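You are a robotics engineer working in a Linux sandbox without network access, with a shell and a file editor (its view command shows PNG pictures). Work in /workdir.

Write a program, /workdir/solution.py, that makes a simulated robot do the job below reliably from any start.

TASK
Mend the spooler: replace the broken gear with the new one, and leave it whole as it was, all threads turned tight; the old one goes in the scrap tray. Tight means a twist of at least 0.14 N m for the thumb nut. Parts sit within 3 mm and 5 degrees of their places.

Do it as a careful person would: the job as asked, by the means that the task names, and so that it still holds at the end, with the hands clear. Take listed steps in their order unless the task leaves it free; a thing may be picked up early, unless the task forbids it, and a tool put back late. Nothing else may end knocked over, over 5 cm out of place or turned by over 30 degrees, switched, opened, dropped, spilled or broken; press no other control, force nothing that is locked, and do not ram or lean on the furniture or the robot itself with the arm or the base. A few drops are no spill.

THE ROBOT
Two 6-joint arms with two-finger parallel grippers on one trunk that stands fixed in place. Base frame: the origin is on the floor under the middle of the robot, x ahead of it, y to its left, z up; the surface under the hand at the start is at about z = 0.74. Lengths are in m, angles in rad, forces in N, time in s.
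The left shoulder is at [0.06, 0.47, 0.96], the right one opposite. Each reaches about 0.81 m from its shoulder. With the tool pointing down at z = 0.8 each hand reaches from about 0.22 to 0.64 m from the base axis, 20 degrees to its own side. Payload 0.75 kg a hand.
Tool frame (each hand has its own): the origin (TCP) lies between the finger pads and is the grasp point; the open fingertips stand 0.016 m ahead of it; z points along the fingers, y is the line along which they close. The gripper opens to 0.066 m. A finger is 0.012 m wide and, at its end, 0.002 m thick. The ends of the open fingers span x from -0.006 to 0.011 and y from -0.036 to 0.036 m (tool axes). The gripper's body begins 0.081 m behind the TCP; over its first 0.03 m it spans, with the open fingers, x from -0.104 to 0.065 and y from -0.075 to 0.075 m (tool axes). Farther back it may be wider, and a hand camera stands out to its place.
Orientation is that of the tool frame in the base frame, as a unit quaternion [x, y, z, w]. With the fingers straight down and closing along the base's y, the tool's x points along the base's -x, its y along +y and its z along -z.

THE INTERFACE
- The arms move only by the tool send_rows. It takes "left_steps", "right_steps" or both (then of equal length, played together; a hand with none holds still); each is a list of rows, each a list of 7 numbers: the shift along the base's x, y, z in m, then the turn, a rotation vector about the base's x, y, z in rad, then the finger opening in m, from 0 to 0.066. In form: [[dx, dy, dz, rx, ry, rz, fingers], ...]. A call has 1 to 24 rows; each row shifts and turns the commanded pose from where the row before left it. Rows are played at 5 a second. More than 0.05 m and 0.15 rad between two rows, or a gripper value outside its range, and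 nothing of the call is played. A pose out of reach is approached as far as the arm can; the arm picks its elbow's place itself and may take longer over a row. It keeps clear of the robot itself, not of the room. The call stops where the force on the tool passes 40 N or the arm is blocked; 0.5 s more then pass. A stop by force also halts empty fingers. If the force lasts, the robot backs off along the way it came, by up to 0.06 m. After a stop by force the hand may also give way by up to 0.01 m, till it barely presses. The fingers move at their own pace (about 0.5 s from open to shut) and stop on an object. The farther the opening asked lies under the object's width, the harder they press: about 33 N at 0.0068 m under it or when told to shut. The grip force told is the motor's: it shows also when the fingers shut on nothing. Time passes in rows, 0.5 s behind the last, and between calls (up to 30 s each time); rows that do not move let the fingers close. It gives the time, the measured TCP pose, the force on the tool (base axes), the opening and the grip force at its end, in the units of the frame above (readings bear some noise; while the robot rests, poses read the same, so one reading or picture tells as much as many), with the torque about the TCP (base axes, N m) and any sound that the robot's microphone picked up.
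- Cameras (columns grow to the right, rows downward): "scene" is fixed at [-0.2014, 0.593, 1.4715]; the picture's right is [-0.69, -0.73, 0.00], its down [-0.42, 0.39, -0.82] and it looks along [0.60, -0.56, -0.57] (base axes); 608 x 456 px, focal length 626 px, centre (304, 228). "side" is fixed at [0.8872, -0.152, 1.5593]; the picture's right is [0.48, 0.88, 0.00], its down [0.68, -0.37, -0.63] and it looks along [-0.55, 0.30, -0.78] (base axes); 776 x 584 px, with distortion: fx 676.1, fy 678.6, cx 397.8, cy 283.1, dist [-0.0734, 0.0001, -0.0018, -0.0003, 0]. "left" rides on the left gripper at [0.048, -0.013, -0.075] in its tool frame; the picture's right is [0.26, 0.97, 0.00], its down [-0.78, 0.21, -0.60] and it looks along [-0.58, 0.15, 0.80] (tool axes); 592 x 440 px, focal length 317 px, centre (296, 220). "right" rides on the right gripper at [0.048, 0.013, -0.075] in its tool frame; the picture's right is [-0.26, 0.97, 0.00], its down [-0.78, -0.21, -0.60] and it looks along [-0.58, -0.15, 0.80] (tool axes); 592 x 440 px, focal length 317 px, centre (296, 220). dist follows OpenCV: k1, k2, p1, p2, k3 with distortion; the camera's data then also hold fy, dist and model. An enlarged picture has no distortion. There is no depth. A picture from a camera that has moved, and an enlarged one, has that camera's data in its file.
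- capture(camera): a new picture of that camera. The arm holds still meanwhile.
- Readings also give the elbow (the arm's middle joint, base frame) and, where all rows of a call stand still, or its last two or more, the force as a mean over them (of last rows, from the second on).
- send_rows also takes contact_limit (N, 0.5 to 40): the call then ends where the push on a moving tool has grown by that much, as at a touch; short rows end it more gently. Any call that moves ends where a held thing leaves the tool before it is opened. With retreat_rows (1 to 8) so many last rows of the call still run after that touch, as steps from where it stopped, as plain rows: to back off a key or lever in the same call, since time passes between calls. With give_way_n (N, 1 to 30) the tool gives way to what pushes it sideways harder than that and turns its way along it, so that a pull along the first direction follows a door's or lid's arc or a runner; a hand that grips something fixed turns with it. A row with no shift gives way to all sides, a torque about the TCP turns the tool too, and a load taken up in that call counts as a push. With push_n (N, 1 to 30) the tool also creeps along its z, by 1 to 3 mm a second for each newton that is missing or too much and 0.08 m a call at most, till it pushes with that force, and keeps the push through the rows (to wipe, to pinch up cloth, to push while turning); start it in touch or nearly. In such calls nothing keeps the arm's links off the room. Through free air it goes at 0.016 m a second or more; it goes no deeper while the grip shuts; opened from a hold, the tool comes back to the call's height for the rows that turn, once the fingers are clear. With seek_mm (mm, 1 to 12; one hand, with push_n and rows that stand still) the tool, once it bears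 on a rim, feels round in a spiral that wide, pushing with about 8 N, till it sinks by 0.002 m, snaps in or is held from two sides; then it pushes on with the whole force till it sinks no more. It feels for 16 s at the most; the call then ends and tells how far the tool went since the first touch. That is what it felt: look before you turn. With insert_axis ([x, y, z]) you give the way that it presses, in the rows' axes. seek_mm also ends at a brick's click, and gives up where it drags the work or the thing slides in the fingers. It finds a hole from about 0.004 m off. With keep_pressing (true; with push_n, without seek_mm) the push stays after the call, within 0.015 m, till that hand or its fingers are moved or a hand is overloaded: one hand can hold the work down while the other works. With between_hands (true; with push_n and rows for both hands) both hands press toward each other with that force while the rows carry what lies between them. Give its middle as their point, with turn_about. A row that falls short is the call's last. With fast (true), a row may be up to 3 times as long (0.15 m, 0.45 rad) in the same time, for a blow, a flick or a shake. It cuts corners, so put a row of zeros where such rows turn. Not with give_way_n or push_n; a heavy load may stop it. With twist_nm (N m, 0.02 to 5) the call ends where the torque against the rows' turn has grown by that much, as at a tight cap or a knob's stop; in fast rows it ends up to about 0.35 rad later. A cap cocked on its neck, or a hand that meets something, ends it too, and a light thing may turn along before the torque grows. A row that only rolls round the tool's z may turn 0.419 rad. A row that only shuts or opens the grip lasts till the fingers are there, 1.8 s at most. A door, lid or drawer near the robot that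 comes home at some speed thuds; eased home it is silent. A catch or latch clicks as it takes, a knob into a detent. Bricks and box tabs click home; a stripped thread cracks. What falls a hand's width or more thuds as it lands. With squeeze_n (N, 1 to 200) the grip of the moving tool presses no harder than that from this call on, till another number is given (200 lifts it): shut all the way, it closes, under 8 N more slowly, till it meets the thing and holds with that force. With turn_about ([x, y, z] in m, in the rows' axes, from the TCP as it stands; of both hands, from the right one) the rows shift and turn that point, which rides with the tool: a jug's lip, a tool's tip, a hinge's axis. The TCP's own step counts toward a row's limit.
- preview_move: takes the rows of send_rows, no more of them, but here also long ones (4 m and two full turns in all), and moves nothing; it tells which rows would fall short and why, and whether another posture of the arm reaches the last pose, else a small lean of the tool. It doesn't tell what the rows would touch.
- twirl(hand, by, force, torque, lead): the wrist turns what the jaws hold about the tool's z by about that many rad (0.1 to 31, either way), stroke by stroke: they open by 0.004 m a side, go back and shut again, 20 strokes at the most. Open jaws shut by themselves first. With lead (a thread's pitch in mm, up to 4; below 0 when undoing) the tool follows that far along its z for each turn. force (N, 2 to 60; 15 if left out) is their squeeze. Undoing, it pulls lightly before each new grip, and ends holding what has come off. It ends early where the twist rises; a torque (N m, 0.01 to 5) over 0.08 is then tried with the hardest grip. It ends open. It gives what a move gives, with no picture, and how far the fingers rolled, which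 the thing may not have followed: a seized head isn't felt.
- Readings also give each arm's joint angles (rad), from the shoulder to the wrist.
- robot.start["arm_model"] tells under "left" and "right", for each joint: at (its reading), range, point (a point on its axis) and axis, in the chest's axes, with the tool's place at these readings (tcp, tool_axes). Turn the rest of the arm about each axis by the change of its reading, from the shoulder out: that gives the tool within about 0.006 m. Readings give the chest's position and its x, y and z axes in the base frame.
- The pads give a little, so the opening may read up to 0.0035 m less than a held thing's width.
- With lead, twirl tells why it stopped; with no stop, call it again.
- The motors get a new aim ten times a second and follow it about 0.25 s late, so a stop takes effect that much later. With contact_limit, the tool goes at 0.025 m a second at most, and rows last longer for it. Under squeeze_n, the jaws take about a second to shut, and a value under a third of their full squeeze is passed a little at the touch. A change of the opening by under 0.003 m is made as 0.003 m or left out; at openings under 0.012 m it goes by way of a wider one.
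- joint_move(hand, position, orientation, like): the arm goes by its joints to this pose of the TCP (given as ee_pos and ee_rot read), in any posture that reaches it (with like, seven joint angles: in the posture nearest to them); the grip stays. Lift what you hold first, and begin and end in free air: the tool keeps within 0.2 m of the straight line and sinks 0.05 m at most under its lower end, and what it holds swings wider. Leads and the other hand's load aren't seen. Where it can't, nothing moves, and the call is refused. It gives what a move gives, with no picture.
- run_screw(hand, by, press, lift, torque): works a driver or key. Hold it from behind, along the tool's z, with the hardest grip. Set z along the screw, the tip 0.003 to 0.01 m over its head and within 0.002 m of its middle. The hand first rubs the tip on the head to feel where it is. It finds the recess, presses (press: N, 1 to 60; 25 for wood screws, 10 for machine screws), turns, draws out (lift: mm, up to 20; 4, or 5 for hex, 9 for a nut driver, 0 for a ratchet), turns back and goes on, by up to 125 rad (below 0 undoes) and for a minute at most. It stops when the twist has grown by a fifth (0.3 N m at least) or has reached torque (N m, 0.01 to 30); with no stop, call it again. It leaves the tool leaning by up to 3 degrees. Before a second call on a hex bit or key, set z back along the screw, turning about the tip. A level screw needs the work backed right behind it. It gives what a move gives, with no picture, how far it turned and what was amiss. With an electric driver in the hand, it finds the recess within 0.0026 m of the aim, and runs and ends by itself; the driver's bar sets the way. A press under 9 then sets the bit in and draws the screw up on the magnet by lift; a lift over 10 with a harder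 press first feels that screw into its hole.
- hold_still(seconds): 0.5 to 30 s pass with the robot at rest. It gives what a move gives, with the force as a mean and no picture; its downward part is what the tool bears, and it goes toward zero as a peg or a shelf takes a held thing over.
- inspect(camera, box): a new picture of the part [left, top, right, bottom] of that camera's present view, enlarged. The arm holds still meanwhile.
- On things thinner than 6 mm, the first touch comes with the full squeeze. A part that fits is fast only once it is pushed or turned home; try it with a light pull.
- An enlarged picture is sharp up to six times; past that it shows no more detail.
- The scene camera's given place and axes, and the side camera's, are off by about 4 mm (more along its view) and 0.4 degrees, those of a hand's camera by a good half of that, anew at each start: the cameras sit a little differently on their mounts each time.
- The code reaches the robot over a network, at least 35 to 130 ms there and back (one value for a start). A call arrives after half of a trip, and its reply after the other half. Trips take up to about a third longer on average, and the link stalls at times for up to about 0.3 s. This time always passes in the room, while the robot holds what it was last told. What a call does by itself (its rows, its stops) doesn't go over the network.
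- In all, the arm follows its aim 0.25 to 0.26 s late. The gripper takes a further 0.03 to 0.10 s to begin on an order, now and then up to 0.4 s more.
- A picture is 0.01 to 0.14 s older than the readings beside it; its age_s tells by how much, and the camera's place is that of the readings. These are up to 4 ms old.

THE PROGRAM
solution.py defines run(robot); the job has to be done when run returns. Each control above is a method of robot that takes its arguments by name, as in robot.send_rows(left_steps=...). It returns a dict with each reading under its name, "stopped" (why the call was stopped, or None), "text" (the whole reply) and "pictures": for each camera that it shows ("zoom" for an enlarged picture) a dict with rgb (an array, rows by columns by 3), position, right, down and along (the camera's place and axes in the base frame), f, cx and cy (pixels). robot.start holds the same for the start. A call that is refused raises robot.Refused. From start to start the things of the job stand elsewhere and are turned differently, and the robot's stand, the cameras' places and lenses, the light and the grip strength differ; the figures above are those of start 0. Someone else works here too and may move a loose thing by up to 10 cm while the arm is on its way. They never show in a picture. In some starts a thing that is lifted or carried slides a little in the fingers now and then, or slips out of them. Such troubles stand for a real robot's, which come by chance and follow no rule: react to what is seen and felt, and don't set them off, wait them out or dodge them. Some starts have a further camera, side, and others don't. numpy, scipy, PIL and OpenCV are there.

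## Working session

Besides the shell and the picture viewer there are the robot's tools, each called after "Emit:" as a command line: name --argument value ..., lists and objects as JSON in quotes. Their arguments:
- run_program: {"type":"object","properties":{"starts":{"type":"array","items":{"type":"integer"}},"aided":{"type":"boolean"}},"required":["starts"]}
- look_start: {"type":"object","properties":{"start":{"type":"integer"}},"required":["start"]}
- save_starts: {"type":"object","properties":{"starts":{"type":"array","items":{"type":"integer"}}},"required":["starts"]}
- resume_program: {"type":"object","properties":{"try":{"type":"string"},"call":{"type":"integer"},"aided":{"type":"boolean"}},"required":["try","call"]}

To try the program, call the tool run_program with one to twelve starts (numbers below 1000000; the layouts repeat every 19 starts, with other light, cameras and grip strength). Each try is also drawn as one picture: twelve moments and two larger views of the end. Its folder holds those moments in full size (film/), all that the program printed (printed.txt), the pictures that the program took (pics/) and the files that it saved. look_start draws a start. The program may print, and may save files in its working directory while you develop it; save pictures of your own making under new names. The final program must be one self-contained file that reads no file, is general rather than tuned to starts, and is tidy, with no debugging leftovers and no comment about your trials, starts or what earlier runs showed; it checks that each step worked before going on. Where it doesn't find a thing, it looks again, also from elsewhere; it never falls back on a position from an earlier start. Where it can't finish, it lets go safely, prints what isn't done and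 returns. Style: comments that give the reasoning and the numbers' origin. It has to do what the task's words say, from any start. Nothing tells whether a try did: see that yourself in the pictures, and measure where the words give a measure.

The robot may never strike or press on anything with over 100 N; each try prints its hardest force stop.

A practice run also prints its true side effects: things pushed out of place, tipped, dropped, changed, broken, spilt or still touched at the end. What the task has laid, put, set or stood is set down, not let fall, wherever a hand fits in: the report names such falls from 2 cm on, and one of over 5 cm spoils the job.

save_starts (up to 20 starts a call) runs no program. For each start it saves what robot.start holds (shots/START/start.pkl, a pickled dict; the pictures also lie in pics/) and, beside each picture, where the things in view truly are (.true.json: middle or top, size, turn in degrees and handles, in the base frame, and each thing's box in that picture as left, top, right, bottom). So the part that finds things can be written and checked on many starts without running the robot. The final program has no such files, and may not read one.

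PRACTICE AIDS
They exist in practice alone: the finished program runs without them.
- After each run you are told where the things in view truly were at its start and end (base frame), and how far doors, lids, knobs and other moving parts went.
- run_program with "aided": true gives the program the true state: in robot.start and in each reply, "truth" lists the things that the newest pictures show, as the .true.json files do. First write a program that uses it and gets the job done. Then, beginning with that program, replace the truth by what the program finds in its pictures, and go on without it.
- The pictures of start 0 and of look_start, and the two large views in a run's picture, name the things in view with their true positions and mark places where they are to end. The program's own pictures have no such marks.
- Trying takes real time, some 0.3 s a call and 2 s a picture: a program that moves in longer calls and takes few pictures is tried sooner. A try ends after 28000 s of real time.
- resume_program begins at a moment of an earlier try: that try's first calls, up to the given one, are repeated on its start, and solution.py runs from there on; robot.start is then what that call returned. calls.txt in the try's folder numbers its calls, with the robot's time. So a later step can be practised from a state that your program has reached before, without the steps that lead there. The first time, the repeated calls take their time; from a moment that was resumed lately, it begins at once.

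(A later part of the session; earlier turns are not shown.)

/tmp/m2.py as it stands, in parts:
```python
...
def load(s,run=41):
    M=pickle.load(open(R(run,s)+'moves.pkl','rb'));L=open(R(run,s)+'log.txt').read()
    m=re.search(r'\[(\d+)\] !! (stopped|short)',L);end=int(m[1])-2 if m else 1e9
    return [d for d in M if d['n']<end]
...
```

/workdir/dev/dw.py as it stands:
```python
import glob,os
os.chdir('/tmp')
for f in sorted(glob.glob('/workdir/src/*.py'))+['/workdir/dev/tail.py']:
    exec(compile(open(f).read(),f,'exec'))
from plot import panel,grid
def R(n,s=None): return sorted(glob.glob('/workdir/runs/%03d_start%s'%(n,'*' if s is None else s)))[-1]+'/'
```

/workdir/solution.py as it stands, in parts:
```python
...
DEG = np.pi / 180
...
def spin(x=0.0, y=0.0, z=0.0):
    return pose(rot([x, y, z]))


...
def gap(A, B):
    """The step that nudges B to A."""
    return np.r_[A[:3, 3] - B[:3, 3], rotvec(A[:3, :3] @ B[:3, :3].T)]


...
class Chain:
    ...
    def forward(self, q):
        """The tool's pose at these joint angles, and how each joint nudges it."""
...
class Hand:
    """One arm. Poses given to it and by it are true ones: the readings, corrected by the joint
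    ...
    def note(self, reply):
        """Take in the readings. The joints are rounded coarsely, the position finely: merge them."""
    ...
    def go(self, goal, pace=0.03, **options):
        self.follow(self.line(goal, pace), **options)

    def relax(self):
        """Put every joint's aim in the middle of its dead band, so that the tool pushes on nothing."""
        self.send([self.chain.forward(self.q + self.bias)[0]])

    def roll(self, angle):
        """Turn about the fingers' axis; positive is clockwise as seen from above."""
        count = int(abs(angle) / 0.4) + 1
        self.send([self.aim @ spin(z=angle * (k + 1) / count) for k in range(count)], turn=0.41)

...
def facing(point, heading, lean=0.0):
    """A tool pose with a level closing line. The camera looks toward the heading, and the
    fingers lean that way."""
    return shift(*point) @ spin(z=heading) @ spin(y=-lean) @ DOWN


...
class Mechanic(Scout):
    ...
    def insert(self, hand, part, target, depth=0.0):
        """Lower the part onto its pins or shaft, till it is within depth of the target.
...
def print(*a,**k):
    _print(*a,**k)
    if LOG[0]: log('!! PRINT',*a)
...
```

View /tmp/v.png

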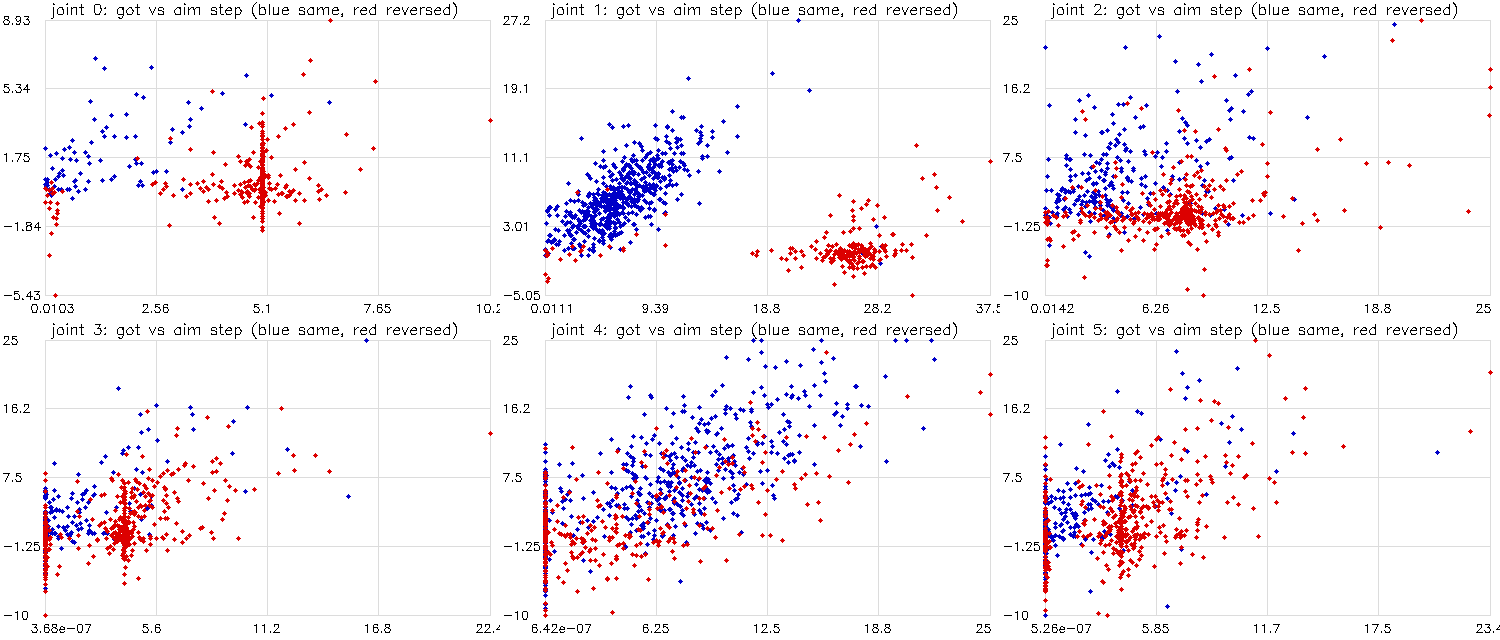

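```bash
cd /workdir && cat > /tmp/m4.py <<'E'
import sys;sys.path.insert(0,'/tmp')
from m2 import *
np.set_printoptions(precision=1)
DATA=[load(s) for s in (0,1,2,3,4,6,9,12,13,15,16,18)]
def ev(PL,al,clipped=False):
    E=[[] for _ in range(6)]
    for M in DATA:
        B={'left':np.array([0,-16,-8,0,0,0])*1e-3,'right':np.array([0,-16,-8,0,0,0])*1e-3}
        for d in M:
            if d['pressing'] or abs(d['F1']).max()>3.5: continue
            b=B[d['side']];ah=d['a1']-d['q1'];dq=d['q1']-d['q0']
            last=dq if d['rows']==1 else d['path'][-1]-d['path'][-2]
            moved=abs(last)>2e-3
            if d['rows']==1: moved&=np.sign(dq)==np.sign(d['path'][-1]-d['q0'])
            e=ah-(d['bias'] if clipped else b)-np.sign(last)*PL
            if d['rows']==1:
                for j in np.flatnonzero(moved): E[j].append(e[j]*np.sign(last[j]))
            b+=np.where(moved,al*e,ah-b-np.clip(ah-b,-PL,PL))
    return 'mean',np.array([np.mean(x) for x in E])*1e3,'rms',np.array([np.sqrt(np.mean(np.square(x))) for x in E])*1e3
print('now',*ev(np.array([2.5,13,4,2,2,2])*1e-3,0,True))
for PL in ([2.5,13,4,2,2,2],[2,14,5,1.5,2,1.5],[1.5,12,3,1,1,1]):
    for al in (0.25,0.5,0.8): print(PL,al,*ev(np.array(PL)*1e-3,al))
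E
dev/py /tmp/m4.py
(cat src/*.py; cat <<'E'

np.set_printoptions(precision=1,suppress=True,linewidth=200)
def run(robot):
    h=Hand(robot,'left')
    def test(tag):
        out=[]
        for a in (1.2,-1.2,-1.2,-1.2,1.2,1.2):
            T=h.tool;h.roll(a);out.append(gap(h.aim,h.chain.forward(h.q)[0])*[1e3,1e3,1e3,57.3,57.3,57.3])
        print(tag);print(np.array(out))
    h.go(facing((0.35,0.35,0.95),0));h.relax();test('fresh')
    h.aim=h.aim@spin(y=2*DEG);test('tilted model')
    T=facing((0.35,0.35,0.95),0)
    t0=robot.hold_still(seconds=0.5)['time_s']
    r=robot.joint_move(hand='left',position=list(map(float,T[:3,3])),orientation=list(map(float,Rotation.from_matrix(T[:3,:3]).as_quat())),like=[float(x) for x in np.insert(h.q,2,0)])
    print(r['text'][:900],r['time_s']-t0);h.note(r);h.aim=T;print('after',gap(h.aim,h.chain.forward(h.q)[0])*[1e3,1e3,1e3,57.3,57.3,57.3]);test('joint_move')
    print(robot.preview_move(left_steps=[[0,0,0,0,0,0,0.066]])['text'][:900])
    print(robot.preview_move(left_steps=[[0.7,0,0,0,0,0,0.066]])['text'][:900])
E
) > solution.py
```

```text
now mean [-1.4 -1.6 -1.5 -1.9 -1.1 -1.9] rms [2.3 4.2 6.4 4.  5.3 4.5]
[2.5, 13, 4, 2, 2, 2] 0.25 mean [-0.9  1.   0.2 -1.3  0.4 -1.2] rms [2.3 4.3 7.2 4.  5.6 4.7]
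[2.5, 13, 4, 2, 2, 2] 0.5 mean [-1.   0.6 -0.2 -1.6  0.1 -1.5] rms [2.2 4.  6.7 3.9 5.3 4.5]
[2.5, 13, 4, 2, 2, 2] 0.8 mean [-1.3  0.3 -0.7 -2.  -0.2 -2. ] rms [2.2 4.  6.6 4.  5.4 4.6]
[2, 14, 5, 1.5, 2, 1.5] 0.25 mean [-0.6  0.3 -0.6 -0.9  0.4 -0.8] rms [2.3 4.1 7.1 4.1 5.6 4.7]
[2, 14, 5, 1.5, 2, 1.5] 0.5 mean [-0.7  0.1 -0.9 -1.2  0.1 -1.1] rms [2.1 3.9 6.7 3.9 5.3 4.5]
[2, 14, 5, 1.5, 2, 1.5] 0.8 mean [-0.9 -0.1 -1.4 -1.6 -0.2 -1.6] rms [2.1 4.  6.7 3.9 5.4 4.5]
[1.5, 12, 3, 1, 1, 1] 0.25 mean [-0.3  1.6  1.  -0.5  1.2 -0.4] rms [2.4 4.6 7.4 4.1 5.9 4.8]
[1.5, 12, 3, 1, 1, 1] 0.5 mean [-0.4  1.1  0.5 -0.8  0.8 -0.8] rms [2.2 4.2 6.8 3.9 5.5 4.5]
[1.5, 12, 3, 1, 1, 1] 0.8 mean [-0.6  0.6 -0.1 -1.2  0.4 -1.2] rms [2.1 4.1 6.6 3.9 5.6 4.4]
```

Emit:
run_program --starts '[8]' --aided true

```text
start 8: the program ran to its end; ended at 27 s after 24 calls; force stops 0; side effects: none; picture: runs/042_start8/film.png
truly, at the start (base frame, m): crank gear middle [0.37, 0.122, 0.773], turned -90.0 degrees; spindle gear middle [0.37, 0.026, 0.773], turned -90.0 degrees; new gear middle [0.225, 0.051, 0.746], turned -61.0 degrees; gear cover middle [0.37, 0.082, 0.773], turned -90.0 degrees; thumb nut middle [0.37, 0.064, 0.782], turned -90.0 degrees; spooler crank middle [0.37, 0.145, 0.805], turned -90.0 degrees; winding cone middle [0.37, 0.026, 0.826], turned -90.0 degrees; broken gear middle [0.37, 0.064, 0.762], turned -82.0 degrees; scrap tray top [0.244, 0.302, 0.744], turned -66.0 degrees; leaflet middle [0.589, 0.182, 0.873], turned -92.0 degrees; scrap tray middle [0.244, 0.302, 0.755], turned -66.0 degrees
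truly, at the end (base frame, m): crank gear middle [0.37, 0.122, 0.773], turned -90.0 degrees; spindle gear middle [0.37, 0.026, 0.773], turned -90.0 degrees; new gear middle [0.225, 0.051, 0.746], turned -61.0 degrees; gear cover middle [0.37, 0.082, 0.773], turned -90.0 degrees; thumb nut middle [0.37, 0.064, 0.782], turned -90.0 degrees; spooler crank middle [0.37, 0.145, 0.805], turned -90.0 degrees; winding cone middle [0.37, 0.026, 0.826], turned -90.0 degrees; broken gear middle [0.37, 0.064, 0.762], turned -82.0 degrees; scrap tray top [0.244, 0.302, 0.744], turned -66.0 degrees; scrap tray middle [0.244, 0.302, 0.755], turned -66.0 degrees; leaflet middle [0.589, 0.182, 0.873], turned -92.0 degrees
fresh
[[ 2.7 -1.2  3.4 -0.1 -0.7  0.1]
 [ 2.4 -0.9  3.5 -0.1 -0.6  0.2]
 [ 2.6 -1.4  3.7 -0.3 -0.6  0.3]
 [ 3.3 -1.2  3.9 -0.5 -0.7  0.8]
 [ 3.2 -1.4  3.9 -0.4 -0.7 -0.1]
 [ 3.2 -1.1  3.9 -0.2 -0.7 -0.1]]
tilted model
[[ 4.5 -1.4  4.3  1.6 -0.  -0.2]
 [ 2.1 -1.3  4.4  0.   1.1 -0. ]
 [ 4.4 -2.7  3.8 -2.1  0.1  0.2]
 [ 4.4 -1.   4.1 -2.1 -2.1  0.6]
 [ 1.9 -1.   6.8 -2.5 -0.5 -0.3]
 [ 2.8 -0.6  6.7 -0.6  0.9 -0. ]]
time_s: 19.4
left_ee_pos: [0.3489, 0.3504, 0.9473]
left_ee_rot: [0.001, 1.0, 0.004, -0.004]
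left_ft_force: [0.5, -0.9, 1.2]
left_wrist_torque: [0.05, 0.04, -0.01]
left_grip_width: 0.0659
left_grasp_force: 0.1
left_joint angles: [0.396, -0.07, 0.0, 2.039, -0.005, 1.183, 0.396]
left_elbow: [0.096, 0.4548, 1.2633]
right_ee_pos: [0.3953, -0.4693, 1.0356]
right_ee_rot: [-0.001, 1.0, -0.001, -0.009]
right_ft_force: [-0.6, 0.1, -0.5]
right_wrist_torque: [0.03, 0.01, 0.02]
right_grip_width: 0.0659
right_grasp_force: 0.1
right_joint angles: [0.003, -0.065, 0.0, 1.728, -0.002, 1.496, 0.002]
right_elbow: [0.1003, -0.4701, 1.2631]
chest position: [-0.0, 0.0, 0.96]
chest axes: [[1.0, 0.0, 0.0], [0.0, 1.0, 0.0], [0.0, 0.0, 1.0]] 0.7999999999999972
after [ 1.1 -0.4  2.7 -0.5 -0.4  0.1]
joint_move
[[ 1.3 -0.   2.9 -0.3 -0.5 -0.2]
 [ 1.3 -0.3  3.  -0.3 -0.6  0.6]
 [ 1.3 -0.4  3.1 -0.4 -0.6 -0. ]
 [ 1.4 -0.2  3.1 -0.3 -0.6  0.4]
 [ 0.9  0.1  3.3 -0.1 -0.6 -0.2]
 [ 0.9  0.1  3.3 -0.1 -0.5 -0.4]]
every row is in reach
left hand would fall short: row 1 (row 1: the arm is stretched; short by 0.426 m and 0.0 rad; no clear posture reaches the last pose from here)
```

```bash
cd /workdir && ls && wc -l src/*.py && cat src/a_geom.py src/e_arm.py
```

```text
dev
old
pics
runs
shots
solution.py
src
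start0
   85 src/a_geom.py
  116 src/b_mesh.py
  375 src/c_vision.py
  110 src/d_parts.py
  283 src/e_arm.py
  219 src/f_bench.py
  158 src/g_plan.py
  394 src/h_job.py
 1740 total
import copy
import re

import cv2
import numpy as np
from scipy.spatial.transform import Rotation

MM = 0.001
DEG = np.pi / 180
UP = np.array([0.0, 0.0, 1.0])


# ---------------------------------------------------------------- poses (4 x 4 matrices)

def rot(vector):
    return cv2.Rodrigues(np.array(vector, float))[0]


def rotvec(matrix):
    return cv2.Rodrigues(np.array(matrix, float))[0].ravel()


def pose(R=np.eye(3), p=(0, 0, 0)):
    T = np.eye(4)
    T[:3, :3], T[:3, 3] = R, p
    return T


def shift(x=0.0, y=0.0, z=0.0):
    return pose(p=(x, y, z))


def spin(x=0.0, y=0.0, z=0.0):
    return pose(rot([x, y, z]))


def raised(T, height):
    return shift(z=height) @ T


def inv(T):
    return pose(T[:3, :3].T, -T[:3, :3].T @ T[:3, 3])


def apply(T, points):
    points = np.asarray(points, float)
    return (points.reshape(-1, 3) @ T[:3, :3].T + T[:3, 3]).reshape(points.shape)


def nudged(T, step):
    """T shifted by step[:3] and turned about its own origin by step[3:], in the outer axes."""
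    return pose(rot(step[3:]) @ T[:3, :3], T[:3, 3] + step[:3])


def gap(A, B):
    """The step that nudges B to A."""
    return np.r_[A[:3, 3] - B[:3, 3], rotvec(A[:3, :3] @ B[:3, :3].T)]


def norm(v):
    return np.linalg.norm(v, axis=-1)


def unit(v):
    return v / np.maximum(norm(v), 1e-12)[..., None]


def wrap(angle, period=2 * np.pi):
    return (angle + period / 2) % period - period / 2


def yaw_of(T):
    return np.arctan2(T[1, 0] - T[0, 1], T[0, 0] + T[1, 1])


def lean_of(T):
    return np.arccos(np.clip(T[2, 2], -1, 1))


def swing(a, b):
    """The shortest rotation from direction a to direction b."""
    axis = np.cross(a, b)
    return rot(unit(axis) * np.arctan2(norm(axis), a @ b))



# ---------------------------------------------------------------- the arms

DOWN = spin(y=np.pi)        # fingers straight down, closing along y
OPEN = 0.066
JOINTS = [0, 1, 3, 4, 5, 6]  # the readings list a seventh joint that never moves
WRIST = 0.2                  # from the TCP back to the wrist's centre, by the arm's model
REACH = 0.602                # from shoulder to wrist; at 0.606 the elbow is straight


class Retry(Exception):
    """A step went wrong in a way that another attempt may mend."""


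class Chain:
    """The kinematics of one arm, from the robot's own description of it."""

    def __init__(self, model, chest):
        self.rest = np.array(model["at"])[JOINTS]
        self.low, self.high = np.array(model["range"])[JOINTS].T
        self.axes = unit(np.array(model["axis"])[JOINTS]) @ chest[:3, :3].T
        self.points = apply(chest, np.array(model["point"])[JOINTS])
        self.tool = chest @ pose(rot(rotvec(np.array(model["tool_axes"]).T)), model["tcp"])

    def forward(self, q):
        """The tool's pose at these joint angles, and how each joint nudges it."""
        T, axes, points = np.eye(4), np.zeros((6, 3)), np.zeros((6, 3))
        for i, (axis, point) in enumerate(zip(self.axes, self.points)):
            axes[i], points[i] = T[:3, :3] @ axis, T[:3, :3] @ point + T[:3, 3]
            R = rot(axis * (q[i] - self.rest[i]))
            T = T @ pose(R, point - R @ point)
        T = T @ self.tool
        return T, np.c_[np.cross(axes, T[:3, 3] - points), axes].T

    def inverse(self, T, q):
        """Joint angles for the pose T, starting from q. Beyond reach the tool leans."""
        scale = np.array([1, 1, 1, 0.05, 0.05, 0.05])
        for _ in range(40):
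            now, jacobian = self.forward(q)
            J = jacobian * scale[:, None]
            step = np.linalg.solve(J.T @ J + 1e-6 * np.eye(6), J.T @ (gap(T, now) * scale))
            q = q + step * min(1, 0.3 / max(abs(step).max(), 1e-9))
            if abs(step).max() < 1e-5:
                break
        return q


class Hand:
    """One arm. Poses given to it and by it are true ones: the readings, corrected by the joint
    offsets (zero) and the small rest (local) that its camera has shown."""

    # Half the dead band that friction gives each joint (rad), measured by stepping to and fro.
    PLAY = np.array([2.5, 13.0, 4.0, 2.0, 2.0, 2.0]) * 1e-3
    SAG = np.array([0.0, 4.0, 12.0, 0.0, -2.0, 0.0]) * 1e-3
    STIFFNESS = np.array([280, 280, 280, 120, 120, 17])    # N m/rad, from pressing on the table

    def __init__(self, robot, side):
        self.robot, self.side = robot, side
        start = robot.start
        chest = pose(np.array(start["chest axes"]).T, start["chest position"])
        self.chain = Chain(start["arm_model"][side], chest)
        self.shoulder = self.chain.points[1]
        self.q = self.chain.rest
        self.zero, self.local = np.zeros(6), np.zeros(6)
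        # The motors' aim is not told, so it is tracked: aim = joint + bias + a lead within PLAY.
        # At rest the arm hangs below its aim by SAG; an aim near plumb is taken to be plumb.
        self.aim = self.chain.forward(self.q - self.SAG)[0]
        if norm(gap(self.aim, DOWN)[3:]) < 1.5 * DEG:
            self.aim[:3, :3] = DOWN[:3, :3]
        self.bias = self.aimed() - self.q
        self.told_mount = inv(self.chain.tool) @ View(start["pictures"][side]).camera
        self.mount = self.told_mount    # the camera's true pose in the tool frame
        self.order = OPEN               # the opening last asked for
        self.held, self.snapped, self.pictures = None, False, 1
        self.note(start)

    def note(self, reply):
        """Take in the readings. The joints are rounded coarsely, the position finely: merge them."""
        side = self.side
        q = np.array(reply[side + "_joint angles"])[JOINTS]
        read = pose(Rotation.from_quat(reply[side + "_ee_rot"]).as_matrix(), reply[side + "_ee_pos"])
        self.q = self.merged(q, read, 0.7e-3)
        self.width = reply[side + "_grip_width"]
        self.twist = np.array(reply[side + "_wrist_torque"]) @ read[:3, 2]
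        self.force = np.array(reply.get(side + "_mean force", reply[side + "_ft_force"]))
        self.snapped |= "snap" in str(reply.get("heard"))

    def merged(self, q, read, roughness):
        now, jacobian = self.chain.forward(q)
        weight = 0.7e-3 / np.repeat([0.05 * MM, roughness], 3)
        J = jacobian * weight[:, None]
        return q + np.linalg.solve(J.T @ J + np.eye(6), J.T @ (gap(read, now) * weight))

    @property
    def tool(self):
        return nudged(self.chain.forward(self.q + self.zero)[0], self.local)

    @property
    def camera(self):
        return self.tool @ self.mount

    def angles(self, T, near=None):
        near = self.q if near is None else near
        return self.chain.inverse(nudged(T, -self.local), near + self.zero) - self.zero

    def aimed(self):
        return self.chain.inverse(self.aim, self.q)

    def posture(self, T):
        """Joint angles for a pose far from the present one. The roll joint cannot pass half a turn."""
        q = self.chain.rest.copy()
        now, jacobian = self.chain.forward(q)
        q[5] += rotvec(swing(T[:3, 2], now[:3, 2]) @ T[:3, :3] @ now[:3, :3].T) @ jacobian[3:, 5]
        q = self.angles(T, q)
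        return np.r_[q[:5], wrap(q[5])]

    def winding(self, q):
        """How far the wrist is rolled from its middle, clockwise as seen from above."""
        T, jacobian = self.chain.forward(q)
        return q[5] * (jacobian[3:, 5] @ T[:3, 2])

    def wound(self, T, winding):
        return T @ spin(z=winding - self.winding(self.posture(T)))

    def stretch(self, T):
        return norm(T[..., :3, 3] - WRIST * T[..., :3, 2] - self.shoulder)

    def within_reach(self, T):
        """T, leaned about the TCP as far as the arm's length asks."""
        for _ in range(45):
            if self.stretch(T) > REACH:
                T = nudged(T, np.r_[0, 0, 0, DEG * unit(np.cross(T[:3, 2], T[:3, 3] - self.shoulder))])
        return T

    def send(self, poses, width=None, turn=0.145, **options):
        """Move the aim through these poses, in rows no longer than the robot takes."""
        self.order = self.order if width is None else float(np.clip(width, 0, OPEN))
        aims = [self.aim]
        for T in poses:
            last, step = aims[-1], gap(T, aims[-1])
            count = int(max(norm(step[:3]) / 0.048, norm(step[3:]) / turn)) + 1
            aims += [nudged(last, step * (k + 1) / count) for k in range(count)]
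        for k in range(0, len(aims) - 1, 24):
            part = aims[k:k + 25]
            rows = [[*map(float, gap(b, a)), self.order] for a, b in zip(part, part[1:])]
            reply = self.robot.send_rows(**{self.side + "_steps": rows}, **options)
            self.note(reply)
            self.aim = part[-1]
            if reply["stopped"] or "out of reach" in reply["text"]:
                self.aim = self.chain.forward(self.q)[0]    # the robot puts the aim where the tool is
                self.bias = self.SAG.copy()
                raise Retry(f"the {self.side} arm stopped: {reply['stopped'] or 'out of reach'}")
            if self.lost_hold():
                raise Retry(f"the {self.held.name} slipped out")

    def lost_hold(self):
        return self.held is not None and self.width < self.held.width - 7 * MM

    def follow(self, path, rest=0, pressing=False, **options):
        """Play a list of joint angles, leading every joint through its dead band."""
        begin = last = self.q
        lead = np.clip(self.aimed() - self.q - self.bias, -self.PLAY, self.PLAY)
        poses = []
        for q in path:
            moving = abs(q - last) > 0.3e-3
            lead = np.where(moving, np.sign(q - last) * self.PLAY, lead)
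            last = np.where(moving, q, last)
            poses.append(self.chain.forward(q + self.bias + lead)[0])
        self.send(poses + poses[-1:] * rest, **options)
        if not pressing:
            # A joint that did not budge has more dead band than thought: push it on next time.
            stuck = abs(self.q - begin) < 0.3 * abs(last - begin)
            ahead = self.aimed() - self.q
            lead = np.clip(ahead - self.bias, -self.PLAY, self.PLAY)
            self.bias = np.clip(ahead - lead * np.where(stuck, 0.7, 1.0), -0.05, 0.05)

    def line(self, goal, pace=0.03):
        start, q, path = self.tool, self.q, []
        step = gap(goal, start)
        count = int(np.ceil(max(norm(step[:3]) / pace, norm(step[3:]) / 0.1, 1)))
        for k in range(1, count + 1):
            q = self.angles(nudged(start, step * k / count), q)
            path.append(q)
        return path

    def go(self, goal, pace=0.03, **options):
        self.follow(self.line(goal, pace), **options)

    def relax(self):
        """Put every joint's aim in the middle of its dead band, so that the tool pushes on nothing."""
        self.send([self.chain.forward(self.q + self.bias)[0]])

    def roll(self, angle):
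        """Turn about the fingers' axis; positive is clockwise as seen from above."""
        count = int(abs(angle) / 0.4) + 1
        self.send([self.aim @ spin(z=angle * (k + 1) / count) for k in range(count)], turn=0.41)

    def grip(self, width, **options):
        """Move the fingers alone."""
        self.send([self.aim] * 2, width, **options)

    def miss(self, goal, point):
        """The step from the tool's pose to the goal, at a point that rides with the tool."""
        return gap(goal @ shift(*point), self.tool @ shift(*point))

    def creep(self, step, point):
        """Shift a point that rides with the tool. The wrist joints move in jerks of about half a
        degree, so they rest and the three big joints do the fine work."""
        T, jacobian = self.chain.forward(self.q + self.zero)
        J = (lever(T[:3, :3] @ point) @ jacobian)[:3, :3]
        turn = np.linalg.solve(J.T @ J + 0.03 ** 2 * np.eye(3), J.T @ step)
        self.follow([self.q + np.r_[turn, 0, 0, 0]])

    def settle(self, goal, point=(0, 0, 0), across=0.8 * MM, height=1.5 * MM, tries=6):
        """Correct till the point is where the goal puts it, unless something is in the way."""
        force, bias = self.force, self.bias
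        for _ in range(tries):
            miss = self.miss(goal, point)
            askew = norm(miss[3:]) > 0.8 * DEG
            if norm(miss[:2]) < across and abs(miss[2]) < height and not askew:
                return
            if askew or norm(miss[:3]) > 4 * MM:
                self.go(goal)
            else:
                self.creep(miss[:3], point)
            if norm(self.force - force) > 20:
                self.bias = bias
                return self.relax()

    def advance(self, goal, point=(0, 0, 0), way=-1, step=2 * MM):
        """Step down (way 1: up) to the goal, taking out the miss in the other directions too.
        Gives the height that is left where something is in the way.

        The force reading is blurred by friction, and a joint may stick for a step or two in free
        air. So a block is a stall together with some force, or a long stall, or much force."""
        left, stalls = way * self.miss(goal, point)[2], 0
        forces, biases = [self.force[2]], [self.bias] * 2
        for _ in range(40):
            if left < 0.4 * MM:
                break
            miss = self.miss(goal, point)
            miss[2] = way * min(left + 0.3 * MM, step) if stalls == 0 else way * 1.5 * MM
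            self.follow([self.angles(nudged(self.tool @ shift(*point), miss) @ shift(*-np.array(point)))])
            before, left = left, way * self.miss(goal, point)[2]
            stalls = stalls + 1 if before - left < 0.6 * MM else 0
            push = way * (np.median(forces) - self.force[2])
            if (stalls >= 2 and push > 6) or stalls >= 4 or push > 14:
                self.bias = biases[-2]
                self.relax()
                break
            if stalls == 0:
                forces.append(self.force[2])
                biases.append(self.bias)
        return left

    def press(self, force, point):
        """Push straight down at a point that rides with the tool, till it has grown by this force
        or something snaps home. Each joint is aimed ahead by what its share of the load asks."""
        T, jacobian = self.chain.forward(self.q + self.zero)
        per_newton = -(lever(T[:3, :3] @ point) @ jacobian)[2] / self.STIFFNESS
        easy, begin = self.force[2], self.aimed()
        for asked in np.arange(4, 1.5 * force + 8, 4):
            if self.force[2] - easy < force and not self.snapped:
                self.send([self.chain.forward(begin + asked * per_newton)[0]] * 3)

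    def picture(self, box=None):
        if box is None:
            view = View(self.robot.capture(camera=self.side)["pictures"][self.side])
            # Readings and pictures are both noisy, so the mount that links them is a running mean.
            self.pictures += 1
            linked = gap(inv(self.chain.forward(self.q)[0]) @ view.camera, self.told_mount)
            linked = np.clip(linked, -0.6 * MM, 0.6 * MM) * [1, 1, 1, 0, 0, 0]
            self.told_mount = nudged(self.told_mount, linked / min(self.pictures, 12))
            self.q = self.merged(self.q, view.camera @ inv(self.told_mount), 0.15e-3)
            return view
        return View(self.robot.inspect(camera=self.side, box=box)["pictures"]["zoom"],
                    592 / (box[2] - box[0]))


def facing(point, heading, lean=0.0):
    """A tool pose with a level closing line. The camera looks toward the heading, and the
    fingers lean that way."""
    return shift(*point) @ spin(z=heading) @ spin(y=-lean) @ DOWN
```

```bash
cd /workdir && cat src/h_job.py
```

```text
# ---------------------------------------------------------------- finding things

class Unfinished(Exception):
    """The job cannot be carried on."""


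class Scout(Planner):
    # Places for looking over the table with the left hand, mirrored for the right: x, y, lean.
    # The fingers hide half of a picture, so it takes several to cover all that a hand can reach.
    STATIONS = ((0.30, 0.12, 10), (0.30, 0.10, -15), (0.32, 0.32, -15), (0.34, 0.30, 10))

    def station(self, hand, number, turn):
        x, y, lean = self.STATIONS[number]
        side = np.sign(hand.shoulder[1])
        return facing((x, side * y, self.B[2, 3] + 0.33), side * turn, lean * DEG)

    def begin(self):
        """Find the spooler, and by it the errors of both hands."""
        for hand in self.hands:
            hand.go(raised(hand.tool, max(1.04 - hand.tool[2, 3], 0)))
        for hand in self.hands:
            self.withdraw(hand)
        for hand in self.hands:
            for number in range(len(self.STATIONS)):
                self.travel(hand, self.station(hand, number, 0))
                if self.find_mount(hand):
                    break
            else:
                raise Unfinished(f"the {hand.side} camera does not show its fingers")
        self.find_spooler()
        for hand in self.hands:
            seen = 0
            for turn in np.array([0, 45, -45, 20, -20]) * DEG:
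                if seen < 3:
                    self.travel(hand, self.viewpoint(hand, self.B[:3, 3] + 0.02 * UP, 0.19, turn))
                    seen += self.look(hand, reach=30 if seen else 70)
            if not seen:
                raise Unfinished(f"the {hand.side} camera does not show the spooler")

    def find_spooler(self):
        for turn in np.array([0, -30, 30]) * DEG:
            for hand in self.hands[::-1]:    # each by itself: their errors differ and are not known yet
                shots = []
                for number in range(len(self.STATIONS)):
                    self.travel(hand, self.station(hand, number, turn))
                    shots.append((hand.picture(), hand.camera, self.own_fingers(hand)))
                    score, B = Chart(shots, self.B[2, 3]).find(self.assembly(), np.arange(0, 360, 6) * DEG, 20)
                    if score > 0.28:
                        self.B = B
                        return
        raise Unfinished("the spooler was not found")

    def shot(self, hand, T):
        self.travel(hand, T, None if hand.held else OPEN)
        self.look(hand)
        held = [hand.held.mesh.moved(inv(hand.mount) @ hand.held.grip)] if hand.held else []
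        return self.views[0], hand.camera, self.own_fingers(hand) + held

    def chart(self, shots):
        """The table in these shots, with all that is known on it blanked out."""
        return Chart([(view, camera, hiding + [t.mesh.moved(inv(camera) @ self.place(t)) for t in self.placed()])
                      for view, camera, hiding in shots], self.B[2, 3])

    def lost(self):
        return [t for t in self.things if t.T is None and all(t is not hand.held for hand in self.hands)]

    def nearest_hand(self, point):
        return min(self.hands, key=lambda hand: norm(point - hand.shoulder) - 0.1 * (hand is self.active))

    def inspect(self, thing, hand=None):
        """Go and look at a thing, from a second side if need be. Tells whether it is there."""
        T, point = thing.T, apply(self.place(thing), thing.middle)
        hand = hand or self.nearest_hand(point)
        for turn in (0, 50 * DEG):
            self.travel(hand, self.viewpoint(hand, point, 0.08 + thing.radius, turn), None if hand.held else OPEN)
            if self.look(hand, thing, 40):
                return True
            thing.T = T
        thing.T = None
        return False

    def pick_out(self, thing, shots):
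        """Seek a lost thing in these shots, and make sure of it from nearby."""
        score, T = self.chart(shots).find(thing.mesh.moved(thing.rest), thing.turns(), 6)
        if score > 0.3:
            T = inv(self.B) @ T
            thing.T, thing.slack = shift(*T[:2, 3]) @ spin(z=yaw_of(T)) @ thing.rest, LYING
        return score > 0.3 and self.inspect(thing)

    def find_leaflet(self, shots):
        """It is only in the way, so its colour is enough: paper, with table before and beside it."""
        points, colours, _ = top_view([leaflet(60)])
        beside = [(20 * MM, y * MM, 0) for y in (-250, -230, 230, 250)] * 4
        before = [(-12 * MM, y * MM, 0) for y in range(-200, 201, 12)]
        score, T = self.chart(shots).scan((points, colours, np.array(beside + before)),
                                          yaw_of(self.B) + np.arange(-40, 41, 2) * DEG)[0]
        if score > 0.3:
            self.leaflet.T = inv(self.B) @ T

    def find_lost(self):
        """Find all that is lost: first near where it was, then all over the table."""
        for thing in self.lost():
            if thing.last is not None:
                point = apply(self.B @ thing.last, thing.middle) * (1, 1, 0) + self.B[2, 3] * UP
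                hand = self.nearest_hand(point)
                self.pick_out(thing, [self.shot(hand, self.viewpoint(hand, point, 0.25, turn * DEG))
                                      for turn in (0, 60, -60)])
        for turn in np.array([0, -35, 35]) * DEG:
            if self.lost():
                hands = sorted(self.hands, key=lambda hand: hand is not self.active)
                shots = [self.shot(hand, self.station(hand, number, turn))
                         for hand in hands for number in range(len(self.STATIONS))]
                if self.bare is None:
                    self.find_leaflet(shots)
                    self.bare = self.chart(shots).bare()
                for thing in self.lost():
                    self.pick_out(thing, shots)
        if self.lost():
            raise Unfinished("not found: the " + ", the ".join(thing.name for thing in self.lost()))


# ---------------------------------------------------------------- the job

class Mechanic(Scout):
    STROKE = 2.6    # the roll joint ends at 3.05 rad either way
    LEAD = 1 * MM   # the nut has an M6 thread

    def bring(self, part, aims, finish):
        """Take a part to one of the poses that aims() lists with their costs, and finish there.
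        Whatever goes wrong, the next attempt starts from what is then seen and felt."""
        troubled = False
        for _ in range(10):
            try:
                if troubled:
                    self.recover()
                troubled = False
                self.find_lost()
                # Where no grip serves both ends, the part is set down between and taken anew.
                between = self.parking(part, apply(self.B, aims()[0][0][:3, 3]))
                if part.T is not None:
                    choice = self.plan(part, *aims()) or self.plan(part, *between)
                    if not choice:
                        raise Unfinished(f"no grip reaches the {part.name}")
                    self.pick(choice[0], part, choice[1])
                    self.find_lost()
                choice = self.plan(part, *aims())
                if choice and finish(choice[0], part, choice[2]):
                    return
                if part.T is None:
                    choice = self.plan(part, *between)
                    if not choice:
                        raise Unfinished(f"no place to set down the {part.name}")
                    self.lay(choice[0], part, choice[2])
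            except Retry as trouble:
                print("trying again:", trouble)
                troubled = True
        raise Unfinished(f"the {part.name} could not be put in its place")

    def recover(self):
        """Back off upward, letting go of what is not carried."""
        hand = self.active
        if hand is None:
            return
        if hand.lost_hold():
            part, hand.held = hand.held, None
            part.last = inv(self.B) @ hand.tool @ part.grip
        hand.relax()
        if not hand.held and hand.order == 0:
            hand.grip(hand.width + 14 * MM, squeeze_n=200)
        hand.go(hand.within_reach(raised(hand.tool, 30 * MM)), pace=6 * MM)

    # -------- taking

    def pick(self, hand, part, grip):
        if part is self.nut and part.slack != LYING:
            grip = inv(self.place(part)) @ hand.wound(self.place(part) @ grip, self.STROKE)
        planned = part.T
        self.travel(hand, self.place(part) @ grip @ shift(z=-0.07), part.opening)
        self.sight(hand, part, 40)
        if norm(gap(part.T, planned)[:3]) > 8 * MM:
            raise Retry(f"the {part.name} is not where it was")
        hand.go(raised(self.place(part) @ grip, 18 * MM), pace=0.015)
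        hand.settle(raised(self.place(part) @ grip, 18 * MM), across=1.5 * MM, height=3 * MM)
        self.sight(hand, part)
        if hand.advance(self.place(part) @ grip, step=3 * MM) > 2.5 * MM:
            raise Retry(f"the fingers met something on the way to the {part.name}")
        self.close_on(hand, part, self.place(part) @ grip)
        if part is self.nut and part.slack != LYING:
            self.unscrew(hand)
        lift = 8 * MM + (part.engaged if part.slack != LYING else 10 * MM)
        hand.held, part.T = part, None
        hand.go(raised(hand.tool, lift), pace=4 * MM)
        self.look(hand, part)

    def sight(self, hand, thing, reach=0):
        """Look at a thing that has to be there."""
        if not self.look(hand, thing, reach) and not (thing.T is not None and self.look(hand, thing, 40)):
            if thing.slack in (LYING, FREE):
                thing.T = None
                raise Retry(f"the {thing.name} is not where it was")
            if not self.guesses[self.plate].seen:
                raise Retry("the spooler does not show")

    def close_on(self, hand, part, T, squeeze=200):
        hand.settle(T, across=1 * MM, height=1 * MM, tries=4)
        hand.relax()
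        hand.grip(0, squeeze_n=squeeze)
        if abs(hand.width - part.width) > 5 * MM:
            raise Retry(f"the fingers missed the {part.name}")
        part.grip = inv(hand.tool) @ self.place(part)

    # -------- setting down

    def let_go(self, hand, part, T, slack):
        hand.held, part.T, part.last, part.slack = None, T, T, slack
        hand.grip(part.width + 14 * MM, squeeze_n=200)
        hand.relax()
        hand.go(hand.within_reach(raised(hand.tool, 28 * MM)), pace=5 * MM)

    def lay(self, hand, part, target):
        """Set the part down on the table, or in the tray."""
        def goal(height):
            return raised(self.B @ target @ inv(part.grip), height)

        self.travel(hand, goal(20 * MM))
        self.look(hand, part)
        hand.settle(goal(8 * MM), part.grip[:3, 3], across=2 * MM, height=3 * MM)
        # Heights away from the spooler are good to a few mm, so the table is felt for.
        if hand.advance(goal(-5 * MM), part.grip[:3, 3]) > 10 * MM:
            raise Retry(f"something lies where the {part.name} was to go")
        self.let_go(hand, part, target, LYING)
        self.sight(hand, part, 30)
        return True

    def park(self, part):
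        self.bring(part, lambda: self.parking(part, self.B[:3, 3]), self.lay)

    def scrap(self, part):
        def in_tray():
            turns = np.arange(0, 360, 15) * DEG
            return np.array([self.tray.T @ shift(z=4 * MM) @ spin(z=turn) for turn in turns]), 0 * turns

        def lay_in(hand, _, target):
            planned = self.tray.T
            self.travel(hand, self.B @ target @ inv(part.grip) @ shift(z=-0.06))
            self.sight(hand, self.tray, 40)
            if norm(gap(self.tray.T, planned)[:3]) > 10 * MM:
                raise Retry("the tray is not where it was")
            self.lay(hand, part, self.tray.T @ inv(planned) @ target)
            return self.tray.T is not None and norm(gap(part.T, self.tray.T)[:2]) < 25 * MM

        self.bring(part, in_tray, lay_in)
        self.things.remove(part)

    # -------- putting together

    def insert(self, hand, part, target, depth=0.0):
        """Lower the part onto its pins or shaft, till it is within depth of the target.
        A bore catches from 1.3 mm off, about as far as friction scatters a small move. So the
        part is lowered gently, and where it meets a rim it is lifted and aimed anew."""
        def goal(height):
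            return raised(self.B @ target @ inv(part.grip), height)

        self.travel(hand, goal(part.engaged + 10 * MM))
        left = part.engaged
        for peck in range(18):
            if peck % 3 == 0:
                self.look(hand, part)
                hand.settle(goal(left + 6 * MM), part.grip[:3, 3], height=2 * MM)
                self.look(hand, part)
            aside = shift(*(peck >= 4) * MM * np.array([np.cos(2.4 * peck), np.sin(2.4 * peck)]))
            hand.settle(aside @ goal(left + 4 * MM), part.grip[:3, 3], 0.6 * MM, 2 * MM, tries=3)
            left = hand.advance(aside @ goal(-1 * MM), part.grip[:3, 3]) - 1 * MM
            if left < depth + 2.5 * MM:
                return
            hand.go(goal(left + 5 * MM), pressing=True)
        raise Retry(f"the {part.name} does not go on")

    def sits(self, hand, part, target):
        """Judge by a fit that is free to find the part anywhere near."""
        seen = self.look(hand, part)
        if part.T is None or not seen:
            return False
        off = gap(part.T, target)
        if norm(off[:3]) > 2 * MM or norm(off[3:5]) > 2.5 * DEG or (part is self.crank and abs(off[5]) > 3.5 * DEG):
            return False
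        part.T, part.slack = target, SEATED
        return True

    def seat(self, hand, part, target):
        hand.snapped = False
        self.insert(hand, part, target)
        # Crank and cone snap onto their shafts at about 15 N; at 26 N the fingers slide on them.
        hand.press(22 if part in (self.crank, self.cone) else 4, part.grip[:3, 3])
        hand.relax()
        self.let_go(hand, part, target, FREE)
        return self.sits(hand, part, target)

    def mount(self, part):
        turns = np.arange(22) * PITCH if part is self.new else np.arange(24) * 15 * DEG if part is self.nut else [0]
        targets = np.array([part.seat @ spin(z=turn) for turn in turns])
        self.bring(part, lambda: (targets, np.zeros(len(targets))), self.screw_on if part is self.nut else self.seat)

    # -------- the nut

    def regrip(self, hand, winding, squeeze=200):
        """Let go of the nut on its stud, roll the wrist back and take it again."""
        def goal():
            return hand.wound(self.place(self.nut) @ self.nut.grips[0], winding)

        hand.grip(self.nut.opening, squeeze_n=200)
        hand.go(raised(hand.tool, 3 * MM), pressing=True)
        hand.relax()
        hand.roll(winding - hand.winding(hand.q))
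        hand.settle(goal(), across=1.5 * MM, tries=3)
        self.look(hand, self.nut)
        self.close_on(hand, self.nut, goal(), squeeze)

    def unscrew(self, hand):
        nut = self.nut
        nut.slack = THREADED
        for stroke in range(16):
            if stroke:
                self.regrip(hand, self.STROKE)
            hand.roll(-2 * self.STROKE)
            nut.T = nut.last = raised(nut.T, self.LEAD * self.STROKE / np.pi)
            if hand.advance(raised(hand.tool, 4 * MM), way=1) < 1.5 * MM:    # it follows a light pull
                return
        raise Unfinished("the thumb nut does not come off")

    def screw_on(self, hand, nut, target):
        if norm(nut.grip[:2, 3]) > 2 * MM or lean_of(DOWN @ nut.grip) > 4 * DEG:
            return False    # it would wobble as the tool rolls: set it down and take it anew
        target = inv(self.B) @ hand.wound(self.B @ target @ inv(nut.grip), -self.STROKE) @ nut.grip
        self.insert(hand, nut, target, 4.8 * MM)    # it rests 5 to 6 mm high on the thread's start
        height = (inv(self.B) @ hand.tool @ nut.grip)[2, 3] - nut.seat[2, 3]
        hand.held, nut.T, nut.slack = None, raised(nut.seat, height), THREADED
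        # The squeeze limits the twist: at 24 N the pads slip on the nut at about 0.27 N m.
        squeeze, running = 24, []
        for stroke in range(16):
            if stroke:
                self.regrip(hand, -self.STROKE, squeeze)
            height = nut.T[2, 3] - nut.seat[2, 3]
            if height > 3.5 * MM:
                hand.press(4, nut.grip[:3, 3])    # a light push lets the thread catch
            if height > 2.5 * MM:
                hand.roll(self.STROKE)
                running.append(hand.twist)
                hand.roll(self.STROKE)
                running.append(hand.twist)
            else:
                twist = self.turn_home(hand, np.median(running or [hand.twist]))
                if twist > 0.2:    # 0.14 is asked; the rest covers the reading's noise and friction
                    self.let_go(hand, nut, nut.seat, FREE)
                    return self.sits(hand, nut, nut.seat)
                squeeze += 4 * (twist > 0.1)
            nut.T = nut.last = raised(nut.T, -min(self.LEAD * self.STROKE / np.pi, height))
        raise Retry("the thumb nut does not get tight")

    def turn_home(self, hand, running):
        """One stroke in short pieces. Gives the twist, beyond that of free running, at its end."""
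        twist = 0
        while hand.winding(hand.q) < self.STROKE - 0.4 and twist <= 0.2:
            hand.roll(0.6)
            twist = running - hand.twist
            if twist > 0.1:    # a single reading is noisy
                twists = []
                for _ in range(5):
                    hand.roll(0.03)
                    twists.append(running - hand.twist)
                twist = np.mean(twists)
        return twist

    # -------- the whole

    def steps(self):
        """The leaflet's order backward as far as the gear, and forward again."""
        return ([(f"the {p.name} taken off", self.park, p) for p in (self.cone, self.crank, self.nut, self.cover)]
                + [("the broken gear put in the scrap tray", self.scrap, self.old)]
                + [(f"the {p.name} put on", self.mount, p)
                   for p in (self.new, self.cover, self.nut, self.crank, self.cone)])


def run(robot):
    mechanic = Mechanic(robot)
    steps = mechanic.steps()
    mechanic.begin()
    while steps:
        _, do, part = steps[0]
        do(part)
        steps.pop(0)
    mechanic.withdraw(mechanic.active)
```

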